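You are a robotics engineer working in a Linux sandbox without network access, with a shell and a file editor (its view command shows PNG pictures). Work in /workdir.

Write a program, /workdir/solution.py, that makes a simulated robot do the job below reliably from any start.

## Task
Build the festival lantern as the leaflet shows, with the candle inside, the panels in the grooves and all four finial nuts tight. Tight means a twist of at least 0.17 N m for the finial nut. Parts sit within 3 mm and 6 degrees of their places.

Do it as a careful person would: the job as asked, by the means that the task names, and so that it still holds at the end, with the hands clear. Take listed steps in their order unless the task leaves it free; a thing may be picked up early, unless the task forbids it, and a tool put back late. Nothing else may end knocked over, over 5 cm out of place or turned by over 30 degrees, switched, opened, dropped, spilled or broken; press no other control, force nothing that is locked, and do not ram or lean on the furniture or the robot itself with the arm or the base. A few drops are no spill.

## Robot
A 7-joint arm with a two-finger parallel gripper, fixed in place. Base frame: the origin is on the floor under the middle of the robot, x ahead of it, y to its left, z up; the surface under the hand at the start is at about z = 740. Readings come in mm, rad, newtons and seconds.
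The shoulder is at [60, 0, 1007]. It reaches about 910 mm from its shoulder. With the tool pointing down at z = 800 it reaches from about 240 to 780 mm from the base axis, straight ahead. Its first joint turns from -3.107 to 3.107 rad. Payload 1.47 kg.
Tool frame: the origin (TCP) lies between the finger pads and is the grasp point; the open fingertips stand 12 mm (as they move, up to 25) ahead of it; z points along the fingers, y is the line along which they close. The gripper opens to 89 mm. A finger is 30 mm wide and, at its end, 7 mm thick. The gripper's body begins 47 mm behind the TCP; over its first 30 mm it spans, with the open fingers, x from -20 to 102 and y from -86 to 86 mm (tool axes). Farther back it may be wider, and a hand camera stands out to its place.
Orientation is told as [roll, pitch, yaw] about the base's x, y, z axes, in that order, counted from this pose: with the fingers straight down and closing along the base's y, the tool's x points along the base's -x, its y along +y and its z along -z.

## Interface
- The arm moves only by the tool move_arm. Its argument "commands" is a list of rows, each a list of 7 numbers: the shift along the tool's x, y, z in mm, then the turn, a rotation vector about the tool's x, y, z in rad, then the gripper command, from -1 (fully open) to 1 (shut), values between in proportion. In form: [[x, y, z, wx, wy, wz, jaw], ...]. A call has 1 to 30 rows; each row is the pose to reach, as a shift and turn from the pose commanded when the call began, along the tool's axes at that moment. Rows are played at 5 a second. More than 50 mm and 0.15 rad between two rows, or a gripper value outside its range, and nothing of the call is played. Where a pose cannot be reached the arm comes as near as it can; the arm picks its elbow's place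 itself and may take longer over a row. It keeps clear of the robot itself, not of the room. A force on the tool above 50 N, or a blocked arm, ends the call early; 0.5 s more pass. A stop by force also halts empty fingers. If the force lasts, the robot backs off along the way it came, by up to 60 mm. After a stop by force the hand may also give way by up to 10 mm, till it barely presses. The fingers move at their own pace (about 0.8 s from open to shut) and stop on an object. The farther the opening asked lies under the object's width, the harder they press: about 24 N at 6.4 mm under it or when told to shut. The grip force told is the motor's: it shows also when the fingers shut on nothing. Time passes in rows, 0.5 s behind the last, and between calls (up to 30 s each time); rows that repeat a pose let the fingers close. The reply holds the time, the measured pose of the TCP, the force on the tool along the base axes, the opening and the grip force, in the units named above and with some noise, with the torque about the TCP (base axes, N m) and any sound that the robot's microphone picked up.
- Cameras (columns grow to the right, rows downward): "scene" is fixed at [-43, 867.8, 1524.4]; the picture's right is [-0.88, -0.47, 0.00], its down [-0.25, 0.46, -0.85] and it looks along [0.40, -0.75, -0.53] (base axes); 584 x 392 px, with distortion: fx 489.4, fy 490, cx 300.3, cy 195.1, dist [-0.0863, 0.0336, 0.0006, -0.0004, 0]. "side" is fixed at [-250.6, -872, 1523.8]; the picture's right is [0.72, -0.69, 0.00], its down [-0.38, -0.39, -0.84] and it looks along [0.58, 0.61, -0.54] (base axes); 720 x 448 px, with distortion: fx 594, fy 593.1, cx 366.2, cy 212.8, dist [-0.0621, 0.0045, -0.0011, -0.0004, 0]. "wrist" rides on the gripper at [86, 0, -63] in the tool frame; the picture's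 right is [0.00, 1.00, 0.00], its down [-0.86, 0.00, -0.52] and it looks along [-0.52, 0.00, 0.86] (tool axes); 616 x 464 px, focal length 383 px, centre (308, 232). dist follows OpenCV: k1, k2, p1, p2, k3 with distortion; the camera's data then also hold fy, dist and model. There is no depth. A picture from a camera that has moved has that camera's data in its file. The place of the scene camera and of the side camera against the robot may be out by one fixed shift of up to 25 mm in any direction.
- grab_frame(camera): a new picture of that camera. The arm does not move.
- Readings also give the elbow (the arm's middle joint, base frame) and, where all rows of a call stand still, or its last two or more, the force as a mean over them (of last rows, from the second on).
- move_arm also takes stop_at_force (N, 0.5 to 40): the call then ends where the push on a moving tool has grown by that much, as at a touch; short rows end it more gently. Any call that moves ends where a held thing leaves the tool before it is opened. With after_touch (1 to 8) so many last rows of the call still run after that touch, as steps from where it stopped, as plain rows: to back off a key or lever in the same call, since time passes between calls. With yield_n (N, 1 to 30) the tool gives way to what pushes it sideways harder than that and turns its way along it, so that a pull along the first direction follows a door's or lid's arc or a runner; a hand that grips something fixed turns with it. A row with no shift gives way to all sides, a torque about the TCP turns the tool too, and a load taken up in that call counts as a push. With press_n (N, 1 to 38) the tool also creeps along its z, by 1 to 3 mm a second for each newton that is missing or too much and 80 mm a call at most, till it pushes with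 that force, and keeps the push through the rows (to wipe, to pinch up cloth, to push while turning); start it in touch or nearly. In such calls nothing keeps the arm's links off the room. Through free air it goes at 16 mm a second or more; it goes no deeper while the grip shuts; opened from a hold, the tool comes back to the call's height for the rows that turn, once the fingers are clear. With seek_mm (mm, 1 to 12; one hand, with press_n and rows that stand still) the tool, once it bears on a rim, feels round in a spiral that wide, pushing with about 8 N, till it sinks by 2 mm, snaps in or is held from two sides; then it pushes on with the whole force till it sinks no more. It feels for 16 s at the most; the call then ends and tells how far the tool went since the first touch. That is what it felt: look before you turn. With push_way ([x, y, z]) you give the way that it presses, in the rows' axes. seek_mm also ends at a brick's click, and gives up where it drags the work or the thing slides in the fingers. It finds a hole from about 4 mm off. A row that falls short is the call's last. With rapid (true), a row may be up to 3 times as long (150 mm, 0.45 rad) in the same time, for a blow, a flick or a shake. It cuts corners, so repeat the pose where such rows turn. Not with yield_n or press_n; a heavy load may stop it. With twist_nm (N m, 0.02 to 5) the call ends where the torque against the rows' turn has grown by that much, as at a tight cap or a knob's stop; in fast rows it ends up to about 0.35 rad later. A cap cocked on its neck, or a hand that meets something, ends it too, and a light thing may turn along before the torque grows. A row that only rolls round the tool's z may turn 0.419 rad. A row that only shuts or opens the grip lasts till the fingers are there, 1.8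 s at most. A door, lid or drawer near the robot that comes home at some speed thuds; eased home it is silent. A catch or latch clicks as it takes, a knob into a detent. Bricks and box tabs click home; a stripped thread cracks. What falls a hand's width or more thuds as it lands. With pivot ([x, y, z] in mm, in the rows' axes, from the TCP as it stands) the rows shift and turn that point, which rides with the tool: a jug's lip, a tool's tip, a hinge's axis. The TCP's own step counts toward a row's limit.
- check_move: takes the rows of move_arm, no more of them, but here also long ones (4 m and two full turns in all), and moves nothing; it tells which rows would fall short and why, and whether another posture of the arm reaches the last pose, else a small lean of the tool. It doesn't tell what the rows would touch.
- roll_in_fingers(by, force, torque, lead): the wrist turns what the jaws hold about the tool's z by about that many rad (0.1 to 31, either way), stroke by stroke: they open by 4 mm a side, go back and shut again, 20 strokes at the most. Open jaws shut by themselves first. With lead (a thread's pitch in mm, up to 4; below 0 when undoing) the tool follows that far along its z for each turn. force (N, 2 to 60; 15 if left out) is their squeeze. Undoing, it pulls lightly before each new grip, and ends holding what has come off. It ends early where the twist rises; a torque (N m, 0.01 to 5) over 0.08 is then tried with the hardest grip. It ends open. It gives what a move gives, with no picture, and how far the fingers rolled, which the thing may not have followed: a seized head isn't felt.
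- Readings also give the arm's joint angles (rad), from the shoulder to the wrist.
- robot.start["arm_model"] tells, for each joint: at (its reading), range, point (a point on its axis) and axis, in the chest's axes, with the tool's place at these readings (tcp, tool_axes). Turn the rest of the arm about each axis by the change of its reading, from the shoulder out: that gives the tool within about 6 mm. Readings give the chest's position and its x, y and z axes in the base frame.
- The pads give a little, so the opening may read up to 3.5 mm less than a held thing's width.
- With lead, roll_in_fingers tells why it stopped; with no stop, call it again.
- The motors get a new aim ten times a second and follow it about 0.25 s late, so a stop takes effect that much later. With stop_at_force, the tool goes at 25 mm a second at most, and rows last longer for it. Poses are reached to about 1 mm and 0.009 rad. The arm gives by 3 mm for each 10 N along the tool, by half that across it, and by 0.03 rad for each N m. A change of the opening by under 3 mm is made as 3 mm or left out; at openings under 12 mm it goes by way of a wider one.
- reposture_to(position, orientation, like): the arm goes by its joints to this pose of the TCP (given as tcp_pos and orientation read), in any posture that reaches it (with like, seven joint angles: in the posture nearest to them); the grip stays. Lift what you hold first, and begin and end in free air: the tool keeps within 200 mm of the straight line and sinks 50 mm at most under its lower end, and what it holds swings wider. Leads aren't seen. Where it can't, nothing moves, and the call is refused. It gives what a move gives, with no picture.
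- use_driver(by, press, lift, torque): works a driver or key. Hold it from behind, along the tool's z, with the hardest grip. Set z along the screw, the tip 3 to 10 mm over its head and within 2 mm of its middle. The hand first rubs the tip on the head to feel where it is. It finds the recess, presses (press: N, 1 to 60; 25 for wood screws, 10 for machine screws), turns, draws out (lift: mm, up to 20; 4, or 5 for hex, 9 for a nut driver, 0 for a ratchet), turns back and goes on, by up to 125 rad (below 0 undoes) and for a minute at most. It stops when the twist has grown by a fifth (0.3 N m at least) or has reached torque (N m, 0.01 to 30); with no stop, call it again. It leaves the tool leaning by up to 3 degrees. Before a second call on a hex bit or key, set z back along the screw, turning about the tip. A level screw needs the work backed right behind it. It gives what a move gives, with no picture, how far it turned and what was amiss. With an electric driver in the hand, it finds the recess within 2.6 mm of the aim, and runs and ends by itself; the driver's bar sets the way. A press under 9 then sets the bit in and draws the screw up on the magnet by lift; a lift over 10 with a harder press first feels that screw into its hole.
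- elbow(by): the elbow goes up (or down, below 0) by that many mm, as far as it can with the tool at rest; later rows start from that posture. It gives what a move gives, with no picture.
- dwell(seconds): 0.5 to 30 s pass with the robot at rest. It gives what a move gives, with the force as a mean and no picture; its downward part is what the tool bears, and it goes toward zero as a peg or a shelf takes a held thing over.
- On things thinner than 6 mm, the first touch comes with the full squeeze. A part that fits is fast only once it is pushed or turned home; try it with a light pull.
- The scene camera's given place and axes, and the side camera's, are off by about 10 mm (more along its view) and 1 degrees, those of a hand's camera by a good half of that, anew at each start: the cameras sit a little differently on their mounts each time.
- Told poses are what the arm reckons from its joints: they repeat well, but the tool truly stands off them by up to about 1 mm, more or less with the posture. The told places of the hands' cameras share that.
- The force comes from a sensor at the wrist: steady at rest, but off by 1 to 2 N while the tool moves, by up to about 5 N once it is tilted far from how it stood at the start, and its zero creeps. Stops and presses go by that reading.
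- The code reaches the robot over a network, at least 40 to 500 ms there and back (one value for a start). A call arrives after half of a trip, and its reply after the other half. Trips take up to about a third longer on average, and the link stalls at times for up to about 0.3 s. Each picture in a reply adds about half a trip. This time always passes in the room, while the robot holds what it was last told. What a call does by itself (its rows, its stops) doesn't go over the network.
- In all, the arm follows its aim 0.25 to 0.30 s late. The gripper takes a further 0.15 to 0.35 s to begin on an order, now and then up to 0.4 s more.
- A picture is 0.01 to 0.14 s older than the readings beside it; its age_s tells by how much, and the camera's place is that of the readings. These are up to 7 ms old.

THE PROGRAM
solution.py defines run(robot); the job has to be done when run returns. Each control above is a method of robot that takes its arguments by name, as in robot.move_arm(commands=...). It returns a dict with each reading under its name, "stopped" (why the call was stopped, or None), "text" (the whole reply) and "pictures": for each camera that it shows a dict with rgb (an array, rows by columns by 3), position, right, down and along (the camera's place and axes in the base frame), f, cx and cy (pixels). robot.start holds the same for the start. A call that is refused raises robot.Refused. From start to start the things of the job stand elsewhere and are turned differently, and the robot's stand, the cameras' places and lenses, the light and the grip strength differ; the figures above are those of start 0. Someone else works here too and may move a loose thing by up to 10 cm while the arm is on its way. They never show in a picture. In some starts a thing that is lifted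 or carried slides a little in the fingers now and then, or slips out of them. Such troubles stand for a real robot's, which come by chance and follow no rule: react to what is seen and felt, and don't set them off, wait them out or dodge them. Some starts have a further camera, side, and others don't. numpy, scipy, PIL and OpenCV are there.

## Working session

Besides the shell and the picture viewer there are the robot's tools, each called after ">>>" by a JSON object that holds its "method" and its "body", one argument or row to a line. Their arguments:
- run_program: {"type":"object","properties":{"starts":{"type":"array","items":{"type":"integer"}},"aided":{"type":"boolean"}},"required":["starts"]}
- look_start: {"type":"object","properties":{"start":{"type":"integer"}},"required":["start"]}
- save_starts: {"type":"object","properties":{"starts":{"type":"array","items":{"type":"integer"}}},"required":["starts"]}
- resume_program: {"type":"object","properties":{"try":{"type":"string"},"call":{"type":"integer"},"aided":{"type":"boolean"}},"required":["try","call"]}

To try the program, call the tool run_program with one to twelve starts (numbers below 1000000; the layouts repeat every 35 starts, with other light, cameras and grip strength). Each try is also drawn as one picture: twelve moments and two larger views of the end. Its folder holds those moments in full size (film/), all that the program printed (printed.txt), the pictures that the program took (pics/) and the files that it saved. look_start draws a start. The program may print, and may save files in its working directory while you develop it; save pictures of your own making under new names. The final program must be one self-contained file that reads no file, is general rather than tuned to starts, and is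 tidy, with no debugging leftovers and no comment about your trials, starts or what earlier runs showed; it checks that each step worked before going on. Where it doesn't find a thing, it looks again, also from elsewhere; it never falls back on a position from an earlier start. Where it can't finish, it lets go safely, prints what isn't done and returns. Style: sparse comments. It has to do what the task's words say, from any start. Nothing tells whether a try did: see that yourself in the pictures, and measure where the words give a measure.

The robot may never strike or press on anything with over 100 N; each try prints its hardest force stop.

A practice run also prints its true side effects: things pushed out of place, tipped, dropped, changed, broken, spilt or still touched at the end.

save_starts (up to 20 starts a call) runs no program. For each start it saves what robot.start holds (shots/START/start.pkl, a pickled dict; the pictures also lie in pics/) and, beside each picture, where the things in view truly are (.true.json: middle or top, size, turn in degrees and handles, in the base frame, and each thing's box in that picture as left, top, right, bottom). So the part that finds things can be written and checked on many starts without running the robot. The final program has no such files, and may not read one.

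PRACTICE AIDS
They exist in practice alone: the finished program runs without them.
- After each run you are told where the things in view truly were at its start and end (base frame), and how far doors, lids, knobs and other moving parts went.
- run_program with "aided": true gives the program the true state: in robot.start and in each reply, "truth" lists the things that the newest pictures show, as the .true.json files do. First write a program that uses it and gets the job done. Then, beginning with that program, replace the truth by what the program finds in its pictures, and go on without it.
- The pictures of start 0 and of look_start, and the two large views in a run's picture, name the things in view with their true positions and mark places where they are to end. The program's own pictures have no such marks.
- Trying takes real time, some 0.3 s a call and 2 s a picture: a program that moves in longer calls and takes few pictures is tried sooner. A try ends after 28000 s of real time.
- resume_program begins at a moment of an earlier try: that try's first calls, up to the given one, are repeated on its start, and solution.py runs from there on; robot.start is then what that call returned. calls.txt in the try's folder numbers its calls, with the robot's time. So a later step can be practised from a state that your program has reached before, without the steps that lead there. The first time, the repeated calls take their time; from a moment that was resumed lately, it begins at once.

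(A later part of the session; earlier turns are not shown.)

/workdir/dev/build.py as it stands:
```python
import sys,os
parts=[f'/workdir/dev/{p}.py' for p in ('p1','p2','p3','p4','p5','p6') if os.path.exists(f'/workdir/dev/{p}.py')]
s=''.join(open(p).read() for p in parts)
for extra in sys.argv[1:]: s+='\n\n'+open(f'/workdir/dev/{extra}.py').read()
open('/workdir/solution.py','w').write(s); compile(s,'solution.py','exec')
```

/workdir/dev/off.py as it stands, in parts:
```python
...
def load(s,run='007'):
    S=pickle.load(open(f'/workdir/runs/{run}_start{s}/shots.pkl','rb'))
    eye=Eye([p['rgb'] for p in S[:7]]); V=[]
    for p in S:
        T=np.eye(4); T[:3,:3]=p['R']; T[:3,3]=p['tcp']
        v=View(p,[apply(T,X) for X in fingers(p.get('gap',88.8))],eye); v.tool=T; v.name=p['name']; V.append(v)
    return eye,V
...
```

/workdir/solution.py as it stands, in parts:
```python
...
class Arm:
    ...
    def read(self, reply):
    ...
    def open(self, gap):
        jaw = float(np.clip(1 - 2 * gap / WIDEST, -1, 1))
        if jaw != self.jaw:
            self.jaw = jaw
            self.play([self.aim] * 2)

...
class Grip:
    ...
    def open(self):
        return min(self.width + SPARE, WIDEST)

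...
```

```bash
cd /workdir; cat dev/p6.py; cat dev/dbg.py; cat lg.sh
```

```text
# ---------------------------------------------------------------- the job

SEARCH = np.vstack([np.zeros(3), lathe((1.3, 0), n=6), lathe((2.6, 0), n=12)])
VIEW_DISTANCE = {"candle": 110, "post": 90, "panel": 90, "roof": 110, "nut": 125, "base": 80}
SLIDE = 25.0    # allowance for a part that has slid down in the fingers
PITCH = 1.0
FIRM, TIGHT = 0.3, 0.21
TRIES = 8


class Job:
    def __init__(self, robot):
        self.robot, self.arm = robot, Arm(robot)
        self.world = World(self.arm.chain)
        self.eye = self.grip = self.lost_at = None
        self.rounds = self.misses = 0
        self.bias, self.tight = np.zeros(3), set()

    # moving and looking

    def check_hold(self):
        grip = self.grip
        if grip and abs(self.arm.gap - grip.width) > min(4, grip.width / 2):
            self.lost_at = grip.part(self.arm.T).middle
            self.release()
            raise Lost(f"the {grip.kind} has left the fingers")

    def expect_free(self, stopped):
        self.check_hold()
        if stopped:
            raise Setback(f"a move was {stopped}")

    def travel(self, T, gap=WIDEST):
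        """Up, over and down to T. An empty hand opens to `gap` on the way."""
        arm = self.arm
        up, across, down = self.world.route(arm.aim, arm.q, T, (arm.gap, arm.gap if self.grip else gap), self.grip)
        self.expect_free(arm.follow(up, step=30))
        if self.grip:
            self.expect_free(arm.follow(across, step=35))
        else:
            arm.open(gap)
            self.expect_free(across and arm.swing(across))
        self.expect_free(arm.follow(down, step=12, rest=1, stop_at_force=8) if down else arm.follow([T]))

    def snap(self, T=None):
        if T is not None:
            self.travel(T)
        hand = [apply(self.arm.T, X) for X in fingers(self.arm.gap)] + (self.grip.part(self.arm.T).bodies if self.grip else [])
        return self.robot.grab_frame(camera="wrist")["pictures"]["wrist"], hand

    def look(self, T=None):
        return View(*self.snap(T), self.eye)

    def survey(self):
        """Looks over the whole table, from other places each time, and finds everything on it."""
        world = self.world
        ring, offset = ((520, 0), (520, 12), (560, 6), (500, -7))[self.rounds % 4]
        self.rounds += 1
        angles = np.radians(np.arange(-55, 96, 25) + offset)
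        shots = [self.snap(leaned(downward([SHOULDER[0] + ring * np.cos(a), ring * np.sin(a), TABLE + 440], a), 0.54))
                 for a in angles[::1 if azimuth(self.arm.p) < angles.mean() else -1]]
        self.eye = self.eye or Eye([picture["rgb"] for picture, _ in shots])
        views = [View(*shot, self.eye) for shot in shots]
        if world.ground is None:
            return self.find_base(views)
        world.find_lantern(views)
        x, y, _ = world.base.middle if self.lost_at is None else self.lost_at
        views += [self.look(T) for T in world.all_round(np.array([x, y, TABLE + 40]), 230, 0.5 * self.misses)]
        world.take_stock(views, self.wanted())

    def find_base(self, views):
        """Finds the bare base, and corrects the camera's place by views all round it."""
        world = self.world
        score, T = max((spot([v], PLANS["base"])[0] for v in views), key=lambda found: found[0])
        if score < 0.15:
            raise Setback("the base isn't to be seen")
        world.base = Thing("base", T)
        world.take_stock(views)
        world.base.T, share = calibrate(self.eye, views + [self.look(P) for P in world.all_round(T[:3, 3] + 30 * UP, 180)], T)
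        if share < 0.6:
            self.eye.fix = np.eye(4)
            raise Setback("the views of the base don't agree")
        world.take_stock(views)
        world.find_ground(views)

    def check_lantern(self):
        """Measures the lantern anew unless, seen from where the hand is, it stands where it is thought to."""
        if self.grip.kind != "roof":
            T, share, _ = self.world.fit_lantern([self.look()], self.world.base.T, fit)
            if share < 0.45 or self.world.lantern_shift(T) > 1.8:
                self.measure_lantern()

    def check_hang(self):
        if self.grip.kind == "roof" or self.grip.width == EDGEWISE:
            self.grip.sight(self.look(), self.arm.T)

    def measure_lantern(self):
        world, target = self.world, self.world.base.middle
        views = [self.look(T) for T in world.two_sides(target, azimuth(target) + np.arange(-3, 4) * np.pi / 4, 220)]
        T, share, _ = world.fit_lantern(views, world.base.T)
        if share < 0.45:
            raise Setback("the lantern isn't where it was")
        if world.lantern_shift(T) > 1.2:
            world.base.T, self.bias = T, np.zeros(3)

    def examine(self, part):
        """Takes a close look at a part and corrects its pose; searches round it if it doesn't stand there."""
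        world, views = self.world, []
        for searched in (False, True):
            if part.upright or part.kind == "nut":
                top = part.middle + HANDLING[part.kind].top / 2 * UP
                headings = azimuth(top) + np.arange(-3, 4) * np.pi / 4 + 0.3 * (self.misses % 3 + searched)
                if part.kind == "panel":
                    headings = yaw_of(part.T) + QUARTER * np.arange(4)
                views = [self.look(T) for T in world.two_sides(top, headings, VIEW_DISTANCE[part.kind])]
                T = world.measure(part, views)
                if T is not None:
                    part.T = T
                    return
            elif searched:
                return
            if searched or part.kind not in PROBES:
                break
            views += [self.look(T) for T in world.all_round(part.middle, 140, 0.5 * self.misses)]
            T = world.locate(part.kind, views, lambda points: np.linalg.norm(points - part.middle, axis=1) < 100, part)
            if T is None:
                break
            part.T = T
        raise Setback(f"the {part.kind} isn't where it was")

    # handling

    def take(self, part, plan, lift=25, look=True):
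        arm, world, grip, h = self.arm, self.world, plan.grip, HANDLING[part.kind]
        way = world.climb(backed(plan.take, 30), plan.take[2, 3] + h.top - h.point + 48)
        if way is None:
            raise Setback(f"the {part.kind} is out of reach")
        self.travel(way[-1], grip.open)
        if look and self.misses < 4 and not world.still_there(part, self.look()):
            raise Setback(f"the {part.kind} has moved")
        self.expect_free(arm.follow(way[::-1] + [plan.take], step=4, stop_at_force=5))
        arm.open(0)
        if abs(arm.gap - grip.width) > min(3.5, grip.width / 2):
            arm.open(grip.open)
            raise Setback(f"the fingers didn't get the {part.kind}")
        self.grip, world.loose = grip, [t for t in world.loose if t is not part]
        self.expect_free(arm.follow([backed(plan.take, lift)], step=8))

    def release(self):
        self.arm.open(self.grip.width + SPARE - 4)
        self.grip = None

    def lower(self, T, marks, end=-9):
        """Straight down to the height `end` over T, slowly near the marked heights. True if it met something."""
        heights, h = [], self.arm.aim[2, 3] - T[2, 3]
        while h > end:
            h = max(end, h - (1.5 if any(-5 < h - mark < 20 for mark in marks) else 5))
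            heights.append(h)
        stopped = self.arm.follow([lifted(T, h) for h in heights], stop_at_force=6)
        self.check_hold()
        return bool(stopped)

    def set_down(self, plan):
        self.travel(lifted(plan.leave, SLIDE + 15))
        if not self.lower(plan.leave, (0,)):
            raise Setback(f"the {self.grip.kind} found no table under it")
        part = self.grip.part(plan.leave)
        self.world.loose.append(part)
        self.release()
        self.expect_free(self.arm.follow([backed(self.arm.aim, 20)], step=10))
        return part

    def put_aside(self):
        world, kind = self.world, self.grip.kind
        for rest in (0, *HANDLING[kind].rests):
            plan = world.best_place(world.cloud(), self.grip, None, world.table_places(self.grip.part(self.arm.T), rest), 0)[1]
            if plan:
                return self.set_down(plan)
        raise Setback(f"there is no room to put the {kind} down")

    def bring_base_near(self):
        """Moves the bare base to where an upright hand reaches its farthest rod."""
        world = self.world
        plan = world.plan(world.base, [world.within_reach()], 0, 20)
        if plan is None:
            raise Setback("the base is out of reach")
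        self.take(world.base, plan, lift=12)
        try:
            self.expect_free(self.arm.follow([lifted(plan.leave, 12)], step=8, rest=1))
        finally:
            if self.grip:
                self.lower(lifted(self.arm.aim, plan.leave[2, 3] - self.arm.aim[2, 3]), (0,))
                world.base.T = flat(*self.grip.part(self.arm.aim).T[:2, 3], TABLE, yaw_of(self.grip.part(self.arm.aim).T))
                self.release()
        self.examine(world.base)

    def drag(self, part, choice):
        """Draws a part that offers no grip into the open, under the shut fingertips."""
        arm = self.arm
        T, shift = self.world.way_out(part, choice)
        self.travel(lifted(T, 20), 0)
        if not self.lower(T, (0,)):
            raise Setback(f"the {part.kind} isn't under the fingertips")
        arm.follow([nudged(arm.aim, shift)], step=3, press_n=4, push_way=(-arm.aim[2, :3]).tolist())
        arm.aim, part.T = arm.T, nudged(part.T, shift)
        self.expect_free(arm.follow([lifted(arm.aim, 25)], step=10))

    def fetch(self, kind):
        """Takes a part in a grip that serves for its seat, first setting it up, nearer or freer if need be."""
        world = self.world
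        parts = sorted((t for t in world.loose if t.kind == kind), key=lambda t: (not t.astray, radius(t.middle)))
        if not parts:
            raise Setback(f"no {kind} is to be seen")
        first = self.misses // 2 % len(parts)
        parts = parts[first:] + parts[:first]
        for turn in range(6):
            for part in parts:
                self.examine(part)
                plan = world.into_seat(part)
                if plan:
                    return self.take(part, plan)
                plan = world.onto_table(part)
                if plan:
                    self.take(part, plan)
                    parts = [self.set_down(plan)]
                    break
            else:
                parts = [max(parts, key=lambda t: t.astray)]
                self.drag(parts[0], turn + self.misses // 2)
        raise Setback(f"the hand gets no good grip on the {kind}")

    def choose_seat(self):
        """The seat for the held part, the plan for it, and the tool's pose over it."""
        world, grip = self.world, self.grip
        entry = HANDLING[grip.kind].entry
        plan = world.best_place(world.cloud(), grip, None, world.seat_places(grip.kind), entry)[1]
        if plan is None:
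            raise Setback(f"the hand can't bring the {grip.kind} to its seat")
        place = grip.part(plan.leave).T
        seat = min(world.vacant(grip.kind), key=lambda k: apart(world.seated(grip.kind, k).T, place))
        slide = min(SLIDE, HANDLING[grip.kind].top / 2)
        return seat, plan, lifted(plan.leave, slide + max(entry + 5, TABLE + ROD_TOP - place[2, 3]))

    def feel_in(self, plan):
        """Lowers the held part into its seat, trying all round till it goes in. Gives how high the tool stays."""
        arm, kind, T = self.arm, self.grip.kind, plan.leave
        entry = rim = HANDLING[kind].entry
        # In a shallow seat a part that has slid stops as high as one on the rim, so the rim is felt too.
        shallow = entry < SLIDE
        for offset in [SEARCH[0], 4.5 * T[:3, 1]] * shallow + list(SEARCH):
            aim = nudged(T, self.bias + offset)
            self.expect_free(arm.follow([lifted(aim, arm.aim[2, 3] - T[2, 3])], step=10))
            if not self.lower(aim, (entry, 0), plan.early or -9) and not plan.early:
                raise Setback(f"the {kind} found no seat")
            high = arm.p[2] - T[2, 3]
            if high < rim - min(0.5 * entry, 30):
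                self.bias = self.bias + offset / 2
                return high
            rim = max(rim, high) if shallow else rim
            self.expect_free(arm.follow([lifted(arm.aim, 3 + entry * shallow)], step=10))
        raise Setback(f"the {kind} doesn't go in")

    def upright_at(self, point, gap):
        """An upright tool pose at a point of the lantern, turned as the hand is if that is there already."""
        arm, cloud = self.arm, self.world.cloud()
        if apart(arm.aim, pose(point)) < 8 and tilt_of(arm.aim) > np.pi - 0.03:
            return downward(point + self.bias, yaw_of(arm.aim))
        choices = [downward(point + self.bias, yaw_of(self.world.base.T) + k * QUARTER) for k in range(4)]
        return min(choices, key=lambda T: self.world.strain(cloud, lifted(T, 12), gap, 30))

    def excess(self, part, most):
        """Feels with the fingertips how far a part stands above its pose, which is `most` at the most."""
        arm, h = self.arm, HANDLING[part.kind]
        T = self.upright_at(apply(part.T, (0, 0, h.top + fingertip(h.probe))), h.probe)
        highest = Thing(part.kind, lifted(part.T, most))
        self.world.loose.append(highest)
        try:
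            self.travel(lifted(T, most + 12), h.probe)
        finally:
            self.world.loose.remove(highest)
        high = arm.p[2] - T[2, 3] if self.lower(T, (0, most)) else -np.inf
        self.expect_free(arm.follow([lifted(arm.aim, 12)], step=12))
        return high

    def install(self):
        """Seats the held part in the lantern and makes sure that it is down."""
        world, kind = self.world, self.grip.kind
        seat, plan, over = self.choose_seat()
        try:
            self.travel(over)
            for check in (self.check_lantern, self.check_hang):
                check()
                seat, plan, over = self.choose_seat()
                if mismatch(over, self.arm.aim) > 0.1:
                    self.travel(over)
            high = self.feel_in(plan)
            self.release()
        except Lost:
            if apart(self.arm.T, over) > 8:
                raise
            high = min(HANDLING[kind].entry, 50)
        if high > 1.5:
            part = world.seated(kind, seat, THREAD * (kind == "nut"))
            high = self.excess(part, high)
            if abs(high) > 2:
                self.lost_at, part.T = part.middle, lifted(part.T, max(high, 0))
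                plan = world.into_seat(part) if high > 0 else None
                if plan:
                    self.take(part, plan, look=False)
                raise Setback(f"the {kind} isn't down in its seat")
        world.fitted[kind].append(seat)

    def tighten(self, seat):
        """Runs a nut down its rod, tightens it, and feels that it has come down onto the roof."""
        arm, nut, h = self.arm, self.world.seated("nut", seat), HANDLING["nut"]
        home = self.upright_at(apply(nut.T, (0, 0, 28)), h.width + SPARE - 4)
        self.travel(lifted(home, THREAD), h.width + SPARE - 4)
        arm.open(0)
        if abs(arm.gap - h.width) > 3.5:
            arm.open(h.width + SPARE)
            self.world.fitted["nut"].remove(seat)
            raise Setback("the nut isn't on its rod")

        def holds(angle, torque):
            stuck = "twist" in (arm.roll(angle, force=15, torque=torque, lead=PITCH) or "")
            self.expect_free(arm.follow([lifted(home, 0.5 if stuck else max(0.5, arm.p[2] - home[2, 3]))], step=10))
            return stuck

        if self.misses > 1:
            holds(-2 * np.pi, FIRM)
        # The pads may slip short of the firm twist; the nut must then at least bear the lesser one.
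        run_down = any(holds(18, TIGHT) for _ in range(3))
        if not run_down or not any(holds(1.5, torque) for torque in (FIRM, FIRM, TIGHT, TIGHT, TIGHT)):
            raise Setback("the nut doesn't get tight")
        if abs(self.excess(nut, THREAD)) > 2:
            raise Setback("the nut binds before it is down")
        self.tight.add(seat)

    # the whole

    def wanted(self):
        return next((kind for kind in SEATS if self.world.vacant(kind)), None)

    def progress(self):
        return sum(map(len, self.world.fitted.values())) + len(self.tight)

    def undone(self):
        counts = {f"{kind} to be fitted": len(self.world.vacant(kind)) for kind in SEATS}
        counts["nut to be tightened"] = len(SEATS["nut"]) - len(self.tight)
        return [f"{count} x {what}" for what, count in counts.items() if count]

    def advance(self):
        world = self.world
        slack = set(world.fitted["nut"]) - self.tight
        if self.grip:
            self.install()
        elif slack:
            self.tighten(min(slack))
        elif not self.progress() and farthest_rod(world.base.T) > EASY_REACH:
            self.bring_base_near()
        else:
            if self.wanted() == "roof":
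                self.measure_lantern()
            self.fetch(self.wanted())

    def build(self):
        """Goes on step by step. After a setback it frees the hand, looks at everything again and tries anew."""
        self.arm.follow(self.world.climb(self.arm.aim, TABLE + 380) or [])
        unsure, farthest = True, 0
        while self.undone() and self.misses < TRIES:
            try:
                if unsure:
                    if self.grip and self.grip.kind != "panel":
                        self.put_aside()
                    self.survey()
                    unsure = False
                self.advance()
            except Exception as why:
                print(f"Setback: {why}")
                unsure, self.misses = True, self.misses + 1
            if self.progress() > farthest:
                farthest, self.misses, self.lost_at = self.progress(), 0, None

    def step_back(self):
        arm = self.arm
        if self.grip:
            try:
                self.put_aside()
            except (Setback, self.robot.Refused):
                arm.follow([lifted(arm.aim, TABLE - arm.p[2])], step=4, stop_at_force=6)
                arm.open(arm.gap + SPARE)
        arm.follow(self.world.climb(arm.aim, TABLE + 300) or [], step=25)
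        arm.open(WIDEST)


def run(robot):
    job = Job(robot)
    job.build()
    job.step_back()
    if job.undone():
        print("Not done: " + ", ".join(job.undone()))
import pickle, os, time as _time, traceback
np.set_printoptions(precision=1,suppress=True,linewidth=170)
_LOG=open('log.txt','w'); _SH=[]; _J=[None]; _N=[0]; _ST={}
START=int(os.getcwd().split('start')[-1])
DROPS={}; STOP={}; CAP=2400; MISS=4; _T0=_time.time(); NOSCREW=False; RESUME=None
def L(*a):
    J=_J[0]; print(f"[{J.arm.reply['time_s']:.0f}s c{_N[0]}]",*a,file=_LOG,flush=True)
def ps(T): return f"({T[0,3]:.1f},{T[1,3]:.1f},{T[2,3]:.1f} y{np.degrees(yaw_of(T)):.1f} t{np.degrees(tilt_of(T)):.0f})" if T is not None else None
class _Counted:
    def __init__(s,r): s.r=r
    def __getattr__(s,n):
        f=getattr(s.r,n)
        if n in('start','Refused'): return f
        def g(**k): _N[0]+=1; return f(**k)
        return g
def _wrap(cls,name,before=None,after=None):
    f=getattr(cls,name)
    def g(self,*a,**k):
        if before: before(self,*a,**k)
        try: r=f(self,*a,**k)
        except Exception as e:
            if not getattr(e,'seen',0) and not isinstance(e,Setback): L(traceback.format_exc())
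            if not getattr(e,'seen',0): e.seen=1; L('!! SETBACK in',name,str(e)[:110],ps(_J[0].arm.T),'gap',_J[0].arm.gap); _save()
            raise
        if after: after(self,r,*a,**k)
        return r
    setattr(cls,name,g)
def _save():
    J=_J[0]; pickle.dump(dict(shots=_SH,fix=J.eye.fix if J.eye else None,grey=J.eye.grey if J.eye else None),open('shots.pkl','wb')); pickle.dump(_ST,open('states.pkl','wb'))
def _state(J):
    W=J.world; g=J.grip
    return dict(base=None if W.base is None else W.base.T.copy(),fitted={k:list(v) for k,v in W.fitted.items()},loose=[(t.kind,t.T.copy(),t.astray) for t in W.loose],ground=W.ground,spots=W.spots,
                grip=g and (g.kind,g.tool,g.width),lost_at=J.lost_at,bias=J.bias,tight=set(J.tight),misses=J.misses,rounds=J.rounds,aim=J.arm.aim,jaw=J.arm.jaw,eye=J.eye and (J.eye.fix,J.eye.grey))
def _load(J,S):
    W=J.world; W.base=Thing('base',S['base']); W.fitted=S['fitted']; W.loose=[Thing(*t) for t in S['loose']]; W.ground=S['ground']; W.spots=S['spots']
    J.grip=S['grip'] and Grip(*S['grip']); J.lost_at,J.bias,J.tight,J.misses,J.rounds=[S[k] for k in('lost_at','bias','tight','misses','rounds')]
    J.arm.aim,J.arm.jaw=S['aim'],S['jaw']; J.eye=Eye.__new__(Eye); J.eye.fix,J.eye.grey=S['eye']
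def _mark(J,*a):
    _ST[_N[0]]=dict(_state(J),what=traceback.extract_stack()[-3].line)
def _snap(J,T=None):
    if T is not None: J.travel(T)
    hand=[apply(J.arm.T,X) for X in fingers(J.arm.gap)]+(J.grip.part(J.arm.T).bodies if J.grip else [])
    r=J.robot.grab_frame(camera='wrist'); p=r['pictures']['wrist']
    q={k:v for k,v in p.items() if k!='rgb'}; q['png']=cv2.imencode('.png',p['rgb'])[1]
    who=[f.name for f in traceback.extract_stack() if f.name in('survey','find_base','examine','take','check_lantern','measure_lantern','check_hang')][-1:]
    _SH.append(dict(q,hand=hand,tool=J.arm.T.copy(),gap=J.arm.gap,name=who[0] if who else '?',state=_state(J),truth=r.get('truth'),t=J.arm.reply['time_s']))
    return p,hand
Job.snap=_snap
def _true(kind,p):
    tr=[q for s in _SH[-3:] for q in (s['truth'] or []) if kind in q['name'] and 'holder' not in q['name']]
    if not tr: return ''
    q=min(tr,key=lambda q:np.linalg.norm(np.array(q['centre'])-p)); return f"TRUE {q['centre']} y{q['yaw']} t{q['tilt']}"
def _init(s,r,*a):
    _J[0]=s
_wrap(Job,'__init__',after=_init)
_wrap(Job,'survey',before=_mark,after=lambda s,r:L('survey',len(_SH),'base',ps(s.world.base.T),' '.join(f"{t.kind}{'*'*t.astray}({t.T[0,3]:.0f},{t.T[1,3]:.0f})" for t in s.world.loose)))
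_wrap(Job,'find_base',after=lambda s,r,v:L('calibrated',s.eye.fix[:3,3],np.degrees(rotvec(s.eye.fix))))
_wrap(Job,'examine',after=lambda s,r,p:L('examine',len(_SH),p.kind,ps(p.T),p.middle,_true(p.kind,p.middle)))
_wrap(Job,'take',after=lambda s,r,p,P,**k:L('take',p.kind,ps(P.take),'leave',ps(P.leave),f'early {P.early:.0f} gap',s.arm.gap,'grip',s.arm.reply['finger_force']))
_wrap(World,'fit_lantern',after=lambda s,r,v,T,*a:L('  lantern',len(_SH),ps(r[0]),f'd{s.lantern_shift(r[0]):.1f} share {r[1]:.2f}/{r[2]}'))
_wrap(World,'locate',after=lambda s,r,k,*a:L('  locate',len(_SH),k,ps(r),'' if r is None else Thing(k,r).middle,'' if r is None else _true(k,Thing(k,r).middle)))
_wrap(Grip,'sight',before=lambda s,v,T:L('  thought',ps(s.part(T).T)),after=lambda s,r,v,T:L('  seen',ps(s.part(T).T),_true(s.kind,T[:3,3])))
_wrap(Job,'lower',after=lambda s,r,T,*a:L('  lower',r,f'high {s.arm.p[2]-T[2,3]:.1f}',s.arm.p,s.arm.force,'gap',s.arm.gap))
_wrap(Job,'feel_in',after=lambda s,r,P:L('in',f'{r:.1f}','bias',s.bias))
_wrap(Job,'excess',after=lambda s,r,*a:L('excess',f'{r:.1f}'))
_wrap(Job,'set_down',after=lambda s,r,p:L('set down',ps(r.T)))
def _drop(J):
    kind=J.grip.kind; key=(kind,len(J.world.fitted[kind]))
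    todo=DROPS.get(START,{}).get(key)
    if not todo: return
    f=todo.pop(0)
    A=J.arm; over=J.choose_seat()[2]
    if f>=1: J.travel(over)
    else:
        way=J.world.route(A.aim,A.q,over,(A.gap,A.gap),J.grip)[1]; A.follow(way[:1+int(f*len(way))],step=35)
    L('DROP',key,f,J.grip.part(A.T).middle); A.open(J.grip.open); A.open(0); J.check_hold()
_wrap(Job,'install',before=_drop)
class _Stop(BaseException): pass
def _adv(J):
    if J.progress()>=STOP.get(START,99) or _time.time()-_T0>CAP or J.misses>=MISS: raise _Stop
    _mark(J)
_wrap(Job,'advance',before=_adv)
def _drift(s,r,T,*a):
    q=s.arm.chain.joints(T)
    if s.grip and q is not None and np.abs(s.arm.q-q).max()>0.25: L('  drift',(s.arm.q-q).round(2).tolist(),s.arm.reply['elbow'])
_wrap(Job,'travel',after=_drift)
_wrap(Job,'drag',after=lambda s,r,p,c:L('dragged',p.kind,c,p.middle,s.arm.p))
for _n in('advance','survey','travel','tighten','fetch','measure_lantern','put_aside','bring_base_near'): _wrap(Job,_n)
_tighten=Job.tighten
Job.tighten=lambda s,seat: s.tight.add(seat) if NOSCREW else _tighten(s,seat)
_wrap(World,'measure',after=lambda s,r,p,v,**k:(k or r is None) and L('  recheck' if k else '  measure',len(_SH),ps(r),None if r is None else round(apart(r,p.T),1)))
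_read=Arm.read
def _rd(s,reply):
    if _J[0] and 'fingers rolled' in reply: s.reply=reply; L('roll',reply['fingers rolled'],reply['tcp_pos'],reply['stopped'],reply.get('sound'))
    return _read(s,reply)
Arm.read=_rd
def _play(s,r,path,**k):
    if r and 'force on the tool' not in r: L('stop:',r[:100])
    if s.reply.get('sound'): L('sound',s.reply['sound'])
_wrap(Arm,'play',after=_play)
_wrap(Arm,'swing',after=lambda s,r,T:(r or s.reply.get('sound')) and L('swing:',r,s.reply.get('sound')))
_run=run
def _resumed(robot):
    folder,call=RESUME; S=pickle.load(open(f'/workdir/runs/{folder}/states.pkl','rb'))[call]
    s0=pickle.load(open(f'/workdir/shots/{START%35}/start.pkl','rb')); _N[0]=call
    if 'tcp_pos' not in robot.start: robot.start.update(robot.dwell(seconds=0.5))
    for k in ('arm_model','chest position'): robot.start.setdefault(k,s0[k])
    J=Job(robot); _load(J,S)
    climb,survey=J.world.climb,J.survey
    def once(*a): J.world.climb=climb
    J.world.climb=once
    if 'survey' not in S['what']:
        def skip(): J.survey=survey; del J.put_aside
        J.survey=skip; J.put_aside=lambda:None
    J.build(); J.step_back(); print(J.undone())
def run(robot):
    t0=_time.time(); robot=_Counted(robot)
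    try: (_resumed if RESUME else _run)(robot)
    except _Stop: _J[0].step_back()
    except Exception: print(traceback.format_exc()[-600:]); L(traceback.format_exc())
    _save(); J=_J[0]
    print('END',{k:len(v) for k,v in J.world.fitted.items()},'tight',len(J.tight),f"{J.arm.reply['time_s']:.0f}s real {_time.time()-t0:.0f}s cpu {_time.process_time():.0f}")
#!/bin/bash
# lg.sh RUN [context]: the log round each setback, and a digest of the rest
f=/workdir/runs/$1/log.txt
grep -v -E "recheck|  lantern .* d(0|1)\.[0-9] " $f | sed -E 's/ TRUE/ T/; s/ (leaflet|post rack|nut board|panel rack)\([-0-9,]*\)//g' | cut -c1-210 | grep -E -B${2:-2} -A${3:-5} "SETBACK|DROP|Traceback"
```

```bash
cd /workdir; python3 dev/build.py; python3 - <<'E'
import re,ast,collections,pickle,numpy as np
s=open('solution.py').read()
t=ast.parse(s)
names=[]
for n in ast.walk(t):
    if isinstance(n,(ast.FunctionDef,ast.ClassDef)): names.append(n.name)
for n in t.body:
    if isinstance(n,ast.Assign):
        for x in n.targets:
            names+= [y.id for y in ast.walk(x) if isinstance(y,ast.Name)]
for n in sorted(set(names)):
    c=len(re.findall(r'\b'+n+r'\b',s))
    if c<2: print('unused',n)
for m in re.findall(r'name == "(\w+)"',s):
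    print(m,len(re.findall('"'+m+'"',s)),end='; ')
print()
print(collections.Counter(len(l)//10*10 for l in s.splitlines()))
for k in range(35):
    try:
        S=pickle.load(open(f'shots/{k}/start.pkl','rb'))
        print(k,S['chest position'],S['tcp_pos'],end=' | ')
    except Exception as e: print(k,e)
E
python3 -m pyflakes solution.py 2>&1 | head
```

```text
unused CAMERA_LOOKS
unused run
brass 12; trim 4; red 7; scarlet 6; brown 5; lantern 2; ivory 2; cream 2; wood 2; board 4; nut 29; wax 3; paper 4; print 2; table 2; gold 3; shade 3; dark 5; hole 3; 
Counter({0: 298, 20: 242, 30: 231, 50: 148, 40: 136, 10: 122, 80: 121, 70: 120, 60: 104, 90: 93, 100: 90, 110: 51, 120: 27, 130: 10, 140: 1})
0 [0.2, -0.1, 1007.0] [416.7, -201.3, 1012.6] | 1 [-0.1, 0.1, 1007.2] [147.4, 480.2, 1076.0] | 2 [-0.1, 0.1, 1007.0] [403.4, 239.0, 1064.5] | 3 [0.0, 0.1, 1007.0] [391.6, -8.6, 1088.5] | 4 [-0.1, 0.0, 1006.7] [445.0, 295.5, 1041.2] | 5 [-0.0, 0.1, 1006.9] [247.2, 442.7, 1081.1] | 6 [-0.4, 0.0, 1007.1] [38.4, 378.9, 1073.1] | 7 [-0.0, 0.0, 1006.8] [212.1, 463.3, 1038.9] | 8 [-0.0, 0.1, 1007.0] [511.9, -20.6, 1049.6] | 9 [-0.1, 0.0, 1006.9] [369.3, 258.1, 1087.7] | 10 [0.0, -0.1, 1007.0] [454.4, 87.9, 1085.4] | 11 [-0.1, 0.1, 1007.0] [397.0, 167.8, 1054.4] | 12 [0.2, -0.1, 1007.0] [380.5, 92.9, 1078.5] | 13 [-0.0, 0.1, 1007.0] [460.5, -48.5, 1016.8] | 14 [-0.1, -0.1, 1006.8] [228.7, 397.2, 1015.7] | 15 [0.1, -0.1, 1007.1] [387.6, 110.2, 1050.0] | 16 [0.0, -0.0, 1007.2] [118.6, 363.3, 1082.9] | 17 [0.1, -0.1, 1007.1] [418.5, 331.5, 1035.9] | 18 [0.2, 0.1, 1007.0] [217.3, 407.1, 1047.9] | 19 [0.1, -0.2, 1006.9] [394.0, 308.0, 1054.2] | 20 [0.0, 0.0, 1006.8] [414.6, 336.3, 1047.4] | 21 [-0.1, -0.1, 1007.0] [401.1, 43.2, 1078.2] | 22 [0.2, 0.1, 1006.9] [389.9, -36.8, 1084.1] | 23 [-0.1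, 0.0, 1007.0] [417.3, 199.2, 1046.2] | 24 [-0.0, 0.2, 1007.1] [371.5, -345.5, 1066.1] | 25 [-0.2, 0.0, 1006.9] [423.5, 58.0, 1026.1] | 26 [-0.0, -0.2, 1007.1] [404.7, 224.5, 1058.7] | 27 [0.1, -0.1, 1007.0] [417.3, 199.8, 1049.4] | 28 [-0.0, -0.0, 1006.9] [415.1, 204.0, 1059.7] | 29 [0.2, 0.3, 1007.1] [273.1, 388.6, 1002.9] | 30 [-0.0, -0.0, 1007.2] [258.9, 344.5, 1038.0] | 31 [-0.2, -0.0, 1006.9] [377.0, 105.5, 1077.5] | 32 [-0.1, -0.0, 1007.0] [405.2, 223.5, 1034.4] | 33 [0.1, 0.0, 1007.1] [422.6, 326.1, 1032.3] | 34 [-0.1, 0.0, 1007.0] [263.9, 394.7, 1080.5] | 
python3.13: No module named pyflakes
```

```bash
cd /workdir; ls runs | tail -12; for r in 028_start41 028_start36; do echo == $r; ./lg.sh $r 4 4 | head -60; done
```

```text
025_start14
025_start7
026_start15
026_start16
027_start68
027_start9
028_start36
028_start37
028_start41
028_start43
028_start46
028_start48
== 028_start41
[548s c280] set down (650.0,270.0,740.0 y84.6 t0)
[557s c288] examine 58 nut (649.1,269.8,739.9 y0.0 t0) [649.1 269.8 751.9] T [649.0, 270.0, 752.0] y-24.0 t0
[574s c295] take nut (649.1,269.8,767.9 y30.0 t180) leave (314.5,274.3,901.7 y43.5 t180) early 0 gap 23.6 grip 27.8
[576s c296] stop: stopped in row 5: the held thing left the tool; the commanded pose is now the measured one
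[578s c297] !! SETBACK in travel the nut has left the fingers (607.7,229.6,818.2 y31.7 t180) gap 38.8
[618s c332] survey 70 base (380.5,290.1,740.0 y58.5 t0) nut(611,384) nut(635,255) nut(554,420) nut(635,0)
[633s c338] examine 72 nut (636.2,-1.7,740.3 y0.0 t0) [636.2  -1.7 752.3] T [636.0, -1.0, 752.0] y89.0 t0
[649s c345] !! SETBACK in take the fingers didn't get the nut (636.2,-1.7,768.7 y0.1 t180) gap 43.1
[694s c380] survey 84 base (380.5,290.1,740.0 y58.5 t0) nut(635,255) nut(611,384) nut(554,420) nut(680,-39)
[707s c386] examine 86 nut (634.5,255.6,740.8 y0.0 t0) [634.5 255.6 752.8] T [635.0, 256.0, 752.0] y-16.0 t0
[724s c393] take nut (634.5,255.6,768.8 y30.0 t180) leave (314.5,274.3,901.7 y43.5 t180) early 0 gap 23.2 grip 27.9
[731s c395]   drift [-0.29, -0.01, 0.28, 0.0, 0.09, 0.0, -0.07] [23.0, -4.9, 1301.9]
--
[779s c419] in 0.0 bias [0. 0. 0.]
[789s c427] examine 94 nut (555.1,423.3,741.4 y0.0 t0) [555.1 423.3 753.4] T [555.0, 424.0, 752.0] y137.0 t0
[804s c434] take nut (555.1,423.3,769.4 y15.0 t180) leave (364.6,356.1,901.7 y73.5 t180) early 0 gap 23.9 grip 27.5
[806s c435] stop: stopped in row 4: the held thing left the tool; the commanded pose is now the measured one
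[808s c436] !! SETBACK in travel the nut has left the fingers (508.7,415.8,816.6 y30.6 t180) gap 38.8
[843s c471] survey 106 base (380.5,290.1,740.0 y58.5 t0) nut(557,432) nut(611,387)
[858s c477] examine 108 nut (558.0,432.0,740.8 y0.0 t0) [558.  432.  752.8] T [558.0, 432.0, 752.0] y163.0 t0
[874s c484] take nut (558.0,432.0,768.8 y0.0 t180) leave (364.6,356.1,901.7 y73.5 t180) early 0 gap 23.2 grip 28.2
[880s c486]   drift [-0.26, -0.0, 0.27, 0.0, -0.02, -0.0, 0.01] [104.1, 47.0, 1298.1]
== 028_start36
[772s c345] in 0.2 bias [0. 0. 0.]
[791s c355] examine 70 nut (786.6,37.9,757.3 y-25.7 t138) [783.2  30.7 748.4] T [783.0, 30.0, 750.0] y114.0 t138
[817s c363] take nut (778.6,21.2,766.5 y64.3 t120) leave (607.9,83.3,762.6 y-20.4 t144) early 8 gap 23.3 grip 28.3
[826s c365] stop: stopped in row 3: the held thing left the tool; the commanded pose is now the measured one
[828s c366] !! SETBACK in travel the nut has left the fingers (607.7,83.7,802.0 y-20.4 t144) gap 38.9
[879s c401] survey 82 base (502.6,410.3,740.0 y64.2 t0) nut(647,63)
[896s c407] examine 84 nut (649.3,62.2,740.1 y0.0 t0) [649.3  62.2 752.1] T [650.0, 62.0, 752.0] y119.0 t0
[913s c414] take nut (649.3,62.2,768.1 y0.0 t180) leave (524.9,346.2,901.7 y79.2 t180) early 0 gap 24.0 grip 28.1
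[919s c416]   drift [-0.29, 0.02, 0.35, -0.0, -0.16, 0.01, 0.1] [209.0, 73.0, 1253.9]
```

```bash
cd /workdir; cp solution.py dev/old/sol_028.py; for p in 1 2 3 4 5 6; do awk -v p=$p 'length>120{print "p"p":"NR": "$0}' dev/p$p.py; done; grep -n "CAMERA_LOOKS" dev/*.py
```

```text
p2:69:                 m = np.clip((0.8 - g) / 0.3, 0, 1) * np.clip(12 * (r - b) / (r + b + 0.1), 0, 1) * (1 - self.map("scarlet"))
p2:73:                 m = np.clip(np.minimum.reduce([self.map("brass") / 0.05, (0.32 - self.map("brass")) / 0.08, (g - 0.5) / 0.2]), 0, 1)
p2:111:         return self.sample(np.where(self.covered(hidden) > 0, np.float32(np.nan), np.clip(self.map(material), 0, 1)), self.project(X))
p3:42:     return ("paper", z, [slab(5, 12, flat(x, y, 0)) for x in (-204, 204)], [slab(8, 12, flat(x, y, 0)) for x in (-222, 222)])
p3:56:                  ("print", 50, [slab(205, 18, flat(0, 50 * LEAFLET_SLOPE, 0))], [slab(20, 25, flat(x, 30, 0)) for x in (-235, 235)]),
p3:160:         within, beyond = (np.array([colour(v, T, [x], y + np.linspace(-1, 1, 3)) for y in (-7, 7)]) for x in (9.0, 10.8))
p3:181:     """How well a nut's rims and outline lie on edges, for rows of its middle's x, y, z, its tilt and that tilt's axis."""
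p3:234:     return np.vstack([side * (a + t * b) for side in (1, -1) for a, b in ((np.array(u), v), (np.array(v), np.negative(u)))])
p3:240:     "candle": {"wax": lathe((3, 10), (3, 24), (3, 38), n=6), "ivory": lathe((18, 1), (18, 45), n=12), "brass": lathe((0.5, 58), n=4)},
p3:286:             tries = [(ANYHOW, (5, 4, 2.5), 0), (ANYHOW, (14, 8, 4, 2.5), 0)] + [(ON_TABLE, (5, 4, 2.5), 0.06)] * (rest is not None)
p5:42:     "roof": [ROOF_PLATE[0][0], np.vstack([slab(36, 36), slab(14, 14, flat(0, 0, 22))]), lathe((11, 20), (11, 55), n=12)],
p5:46:     "nut board": [box(-25, 25, -100, 100, 0, BOARD)] + [lathe((2, 10), (2, 21), at=(0, y), n=6) for y in (-75, -25, 25, 75)],
p5:102:         leeway, turns = ((3, 3, 5, 0.02, 0.02, 0.1), [0]) if self.kind == "roof" else ((0, 0, 5, 0.1, 0.1, 0.1), (0, -0.1, 0.1, -0.2, 0.2))
p5:142:     """Ways to take a part, pitched about the closing line from straight down: a drawback, the tool's pose and the grip."""
p5:148:         holds += [(4 + (84 - z) / 6, (0, 0, z), side * part.T[:3, 0], EDGEWISE, 12) for z in [84] + [70, 55] * fallen for side in (1, -1)]
p5:227:         """Notes where the things stand, and the spots in easy reach that lie amid them or well inside the bare table."""
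p5:242:             score, T = spot(views, PLANS["nut"], near=self.base.T, within=100, res=2.0, hidden=hidden, floor=self.seated("nut", 0).T[2, 3])[0]
p5:270:             T = T @ flat(0, 0, 0, -(turn if kind == "candle" or abs(T[2, 2]) < 0.1 else round(turn / QUARTER) * QUARTER))
p5:296:         return flat(*Thing(part.kind, T).middle[:2], part.T[2, 3], yaw_of(T)) if share > 0.55 and clearly > 0.35 else None
p5:332:         edges = [border((w, 0, 0), (0, w, 0), 6) + z * UP for w, z in ((65, 3), (62, 21), (67, 125))[:2 + len(self.fitted["roof"])]]
p5:400:         """The tool's poses as the joints turn evenly from q to B, bowed sideways; None if that leaves the table or the reach."""
p5:404:         path = [nudged(self.chain.forward(q + t * turn)[0], bow * np.sin(np.pi * t) * side) for t in np.arange(1, steps) / steps]
p5:439:                 found.append((2 * blocked + np.linalg.norm(sight) / 100 + 0.2 * abs(wrap(heading - azimuth(target))), heading, T))
p5:442:         pair = min(itertools.combinations(found, 2), key=lambda f: f[0][0] + f[1][0] + abs(abs(wrap(f[0][1] - f[1][1])) - QUARTER))
p5:498:             return self.plan(part, self.seat_places(part.kind), HANDLING[part.kind].entry, 30 if part.kind == "nut" else 60)
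p5:525:         goals = (self.seat_places(kind), HANDLING[kind].entry) if kind == "panel" else (self.table_places(part, 0)[::2], 0)
p5:526:         useful = [grip for pitch in np.radians(range(-60, 61, 10)) for _, T, grip in grips(Thing(kind, places[0]), pitch, False)
p5:530:             return all(self.strain(cloud, nudged(T, turn=turn * UP) @ grip.tool, grip.open, 70) < 1.5 for turn in (-0.1, 0.1))
p5:543:         touches = [nudged(downward([*middle[:2], top], azimuth(middle) + k * np.pi / 4), turn=lean) @ pose((0, 0, -fingertip(0)))
p6:50:         hand = [apply(self.arm.T, X) for X in fingers(self.arm.gap)] + (self.grip.part(self.arm.T).bodies if self.grip else [])
p6:81:         world.base.T, share = calibrate(self.eye, views + [self.look(P) for P in world.all_round(T[:3, 3] + 30 * UP, 180)], T)
p6:178:             plan = world.best_place(world.cloud(), self.grip, None, world.table_places(self.grip.part(self.arm.T), rest), 0)[1]
p6:195:                 world.base.T = flat(*self.grip.part(self.arm.aim).T[:2, 3], TABLE, yaw_of(self.grip.part(self.arm.aim).T))
dev/p4.py:6:CAMERA_AT, CAMERA_LOOKS = np.array([87.0, 0, -63.5]), np.array([-0.517, 0, 0.856])
```

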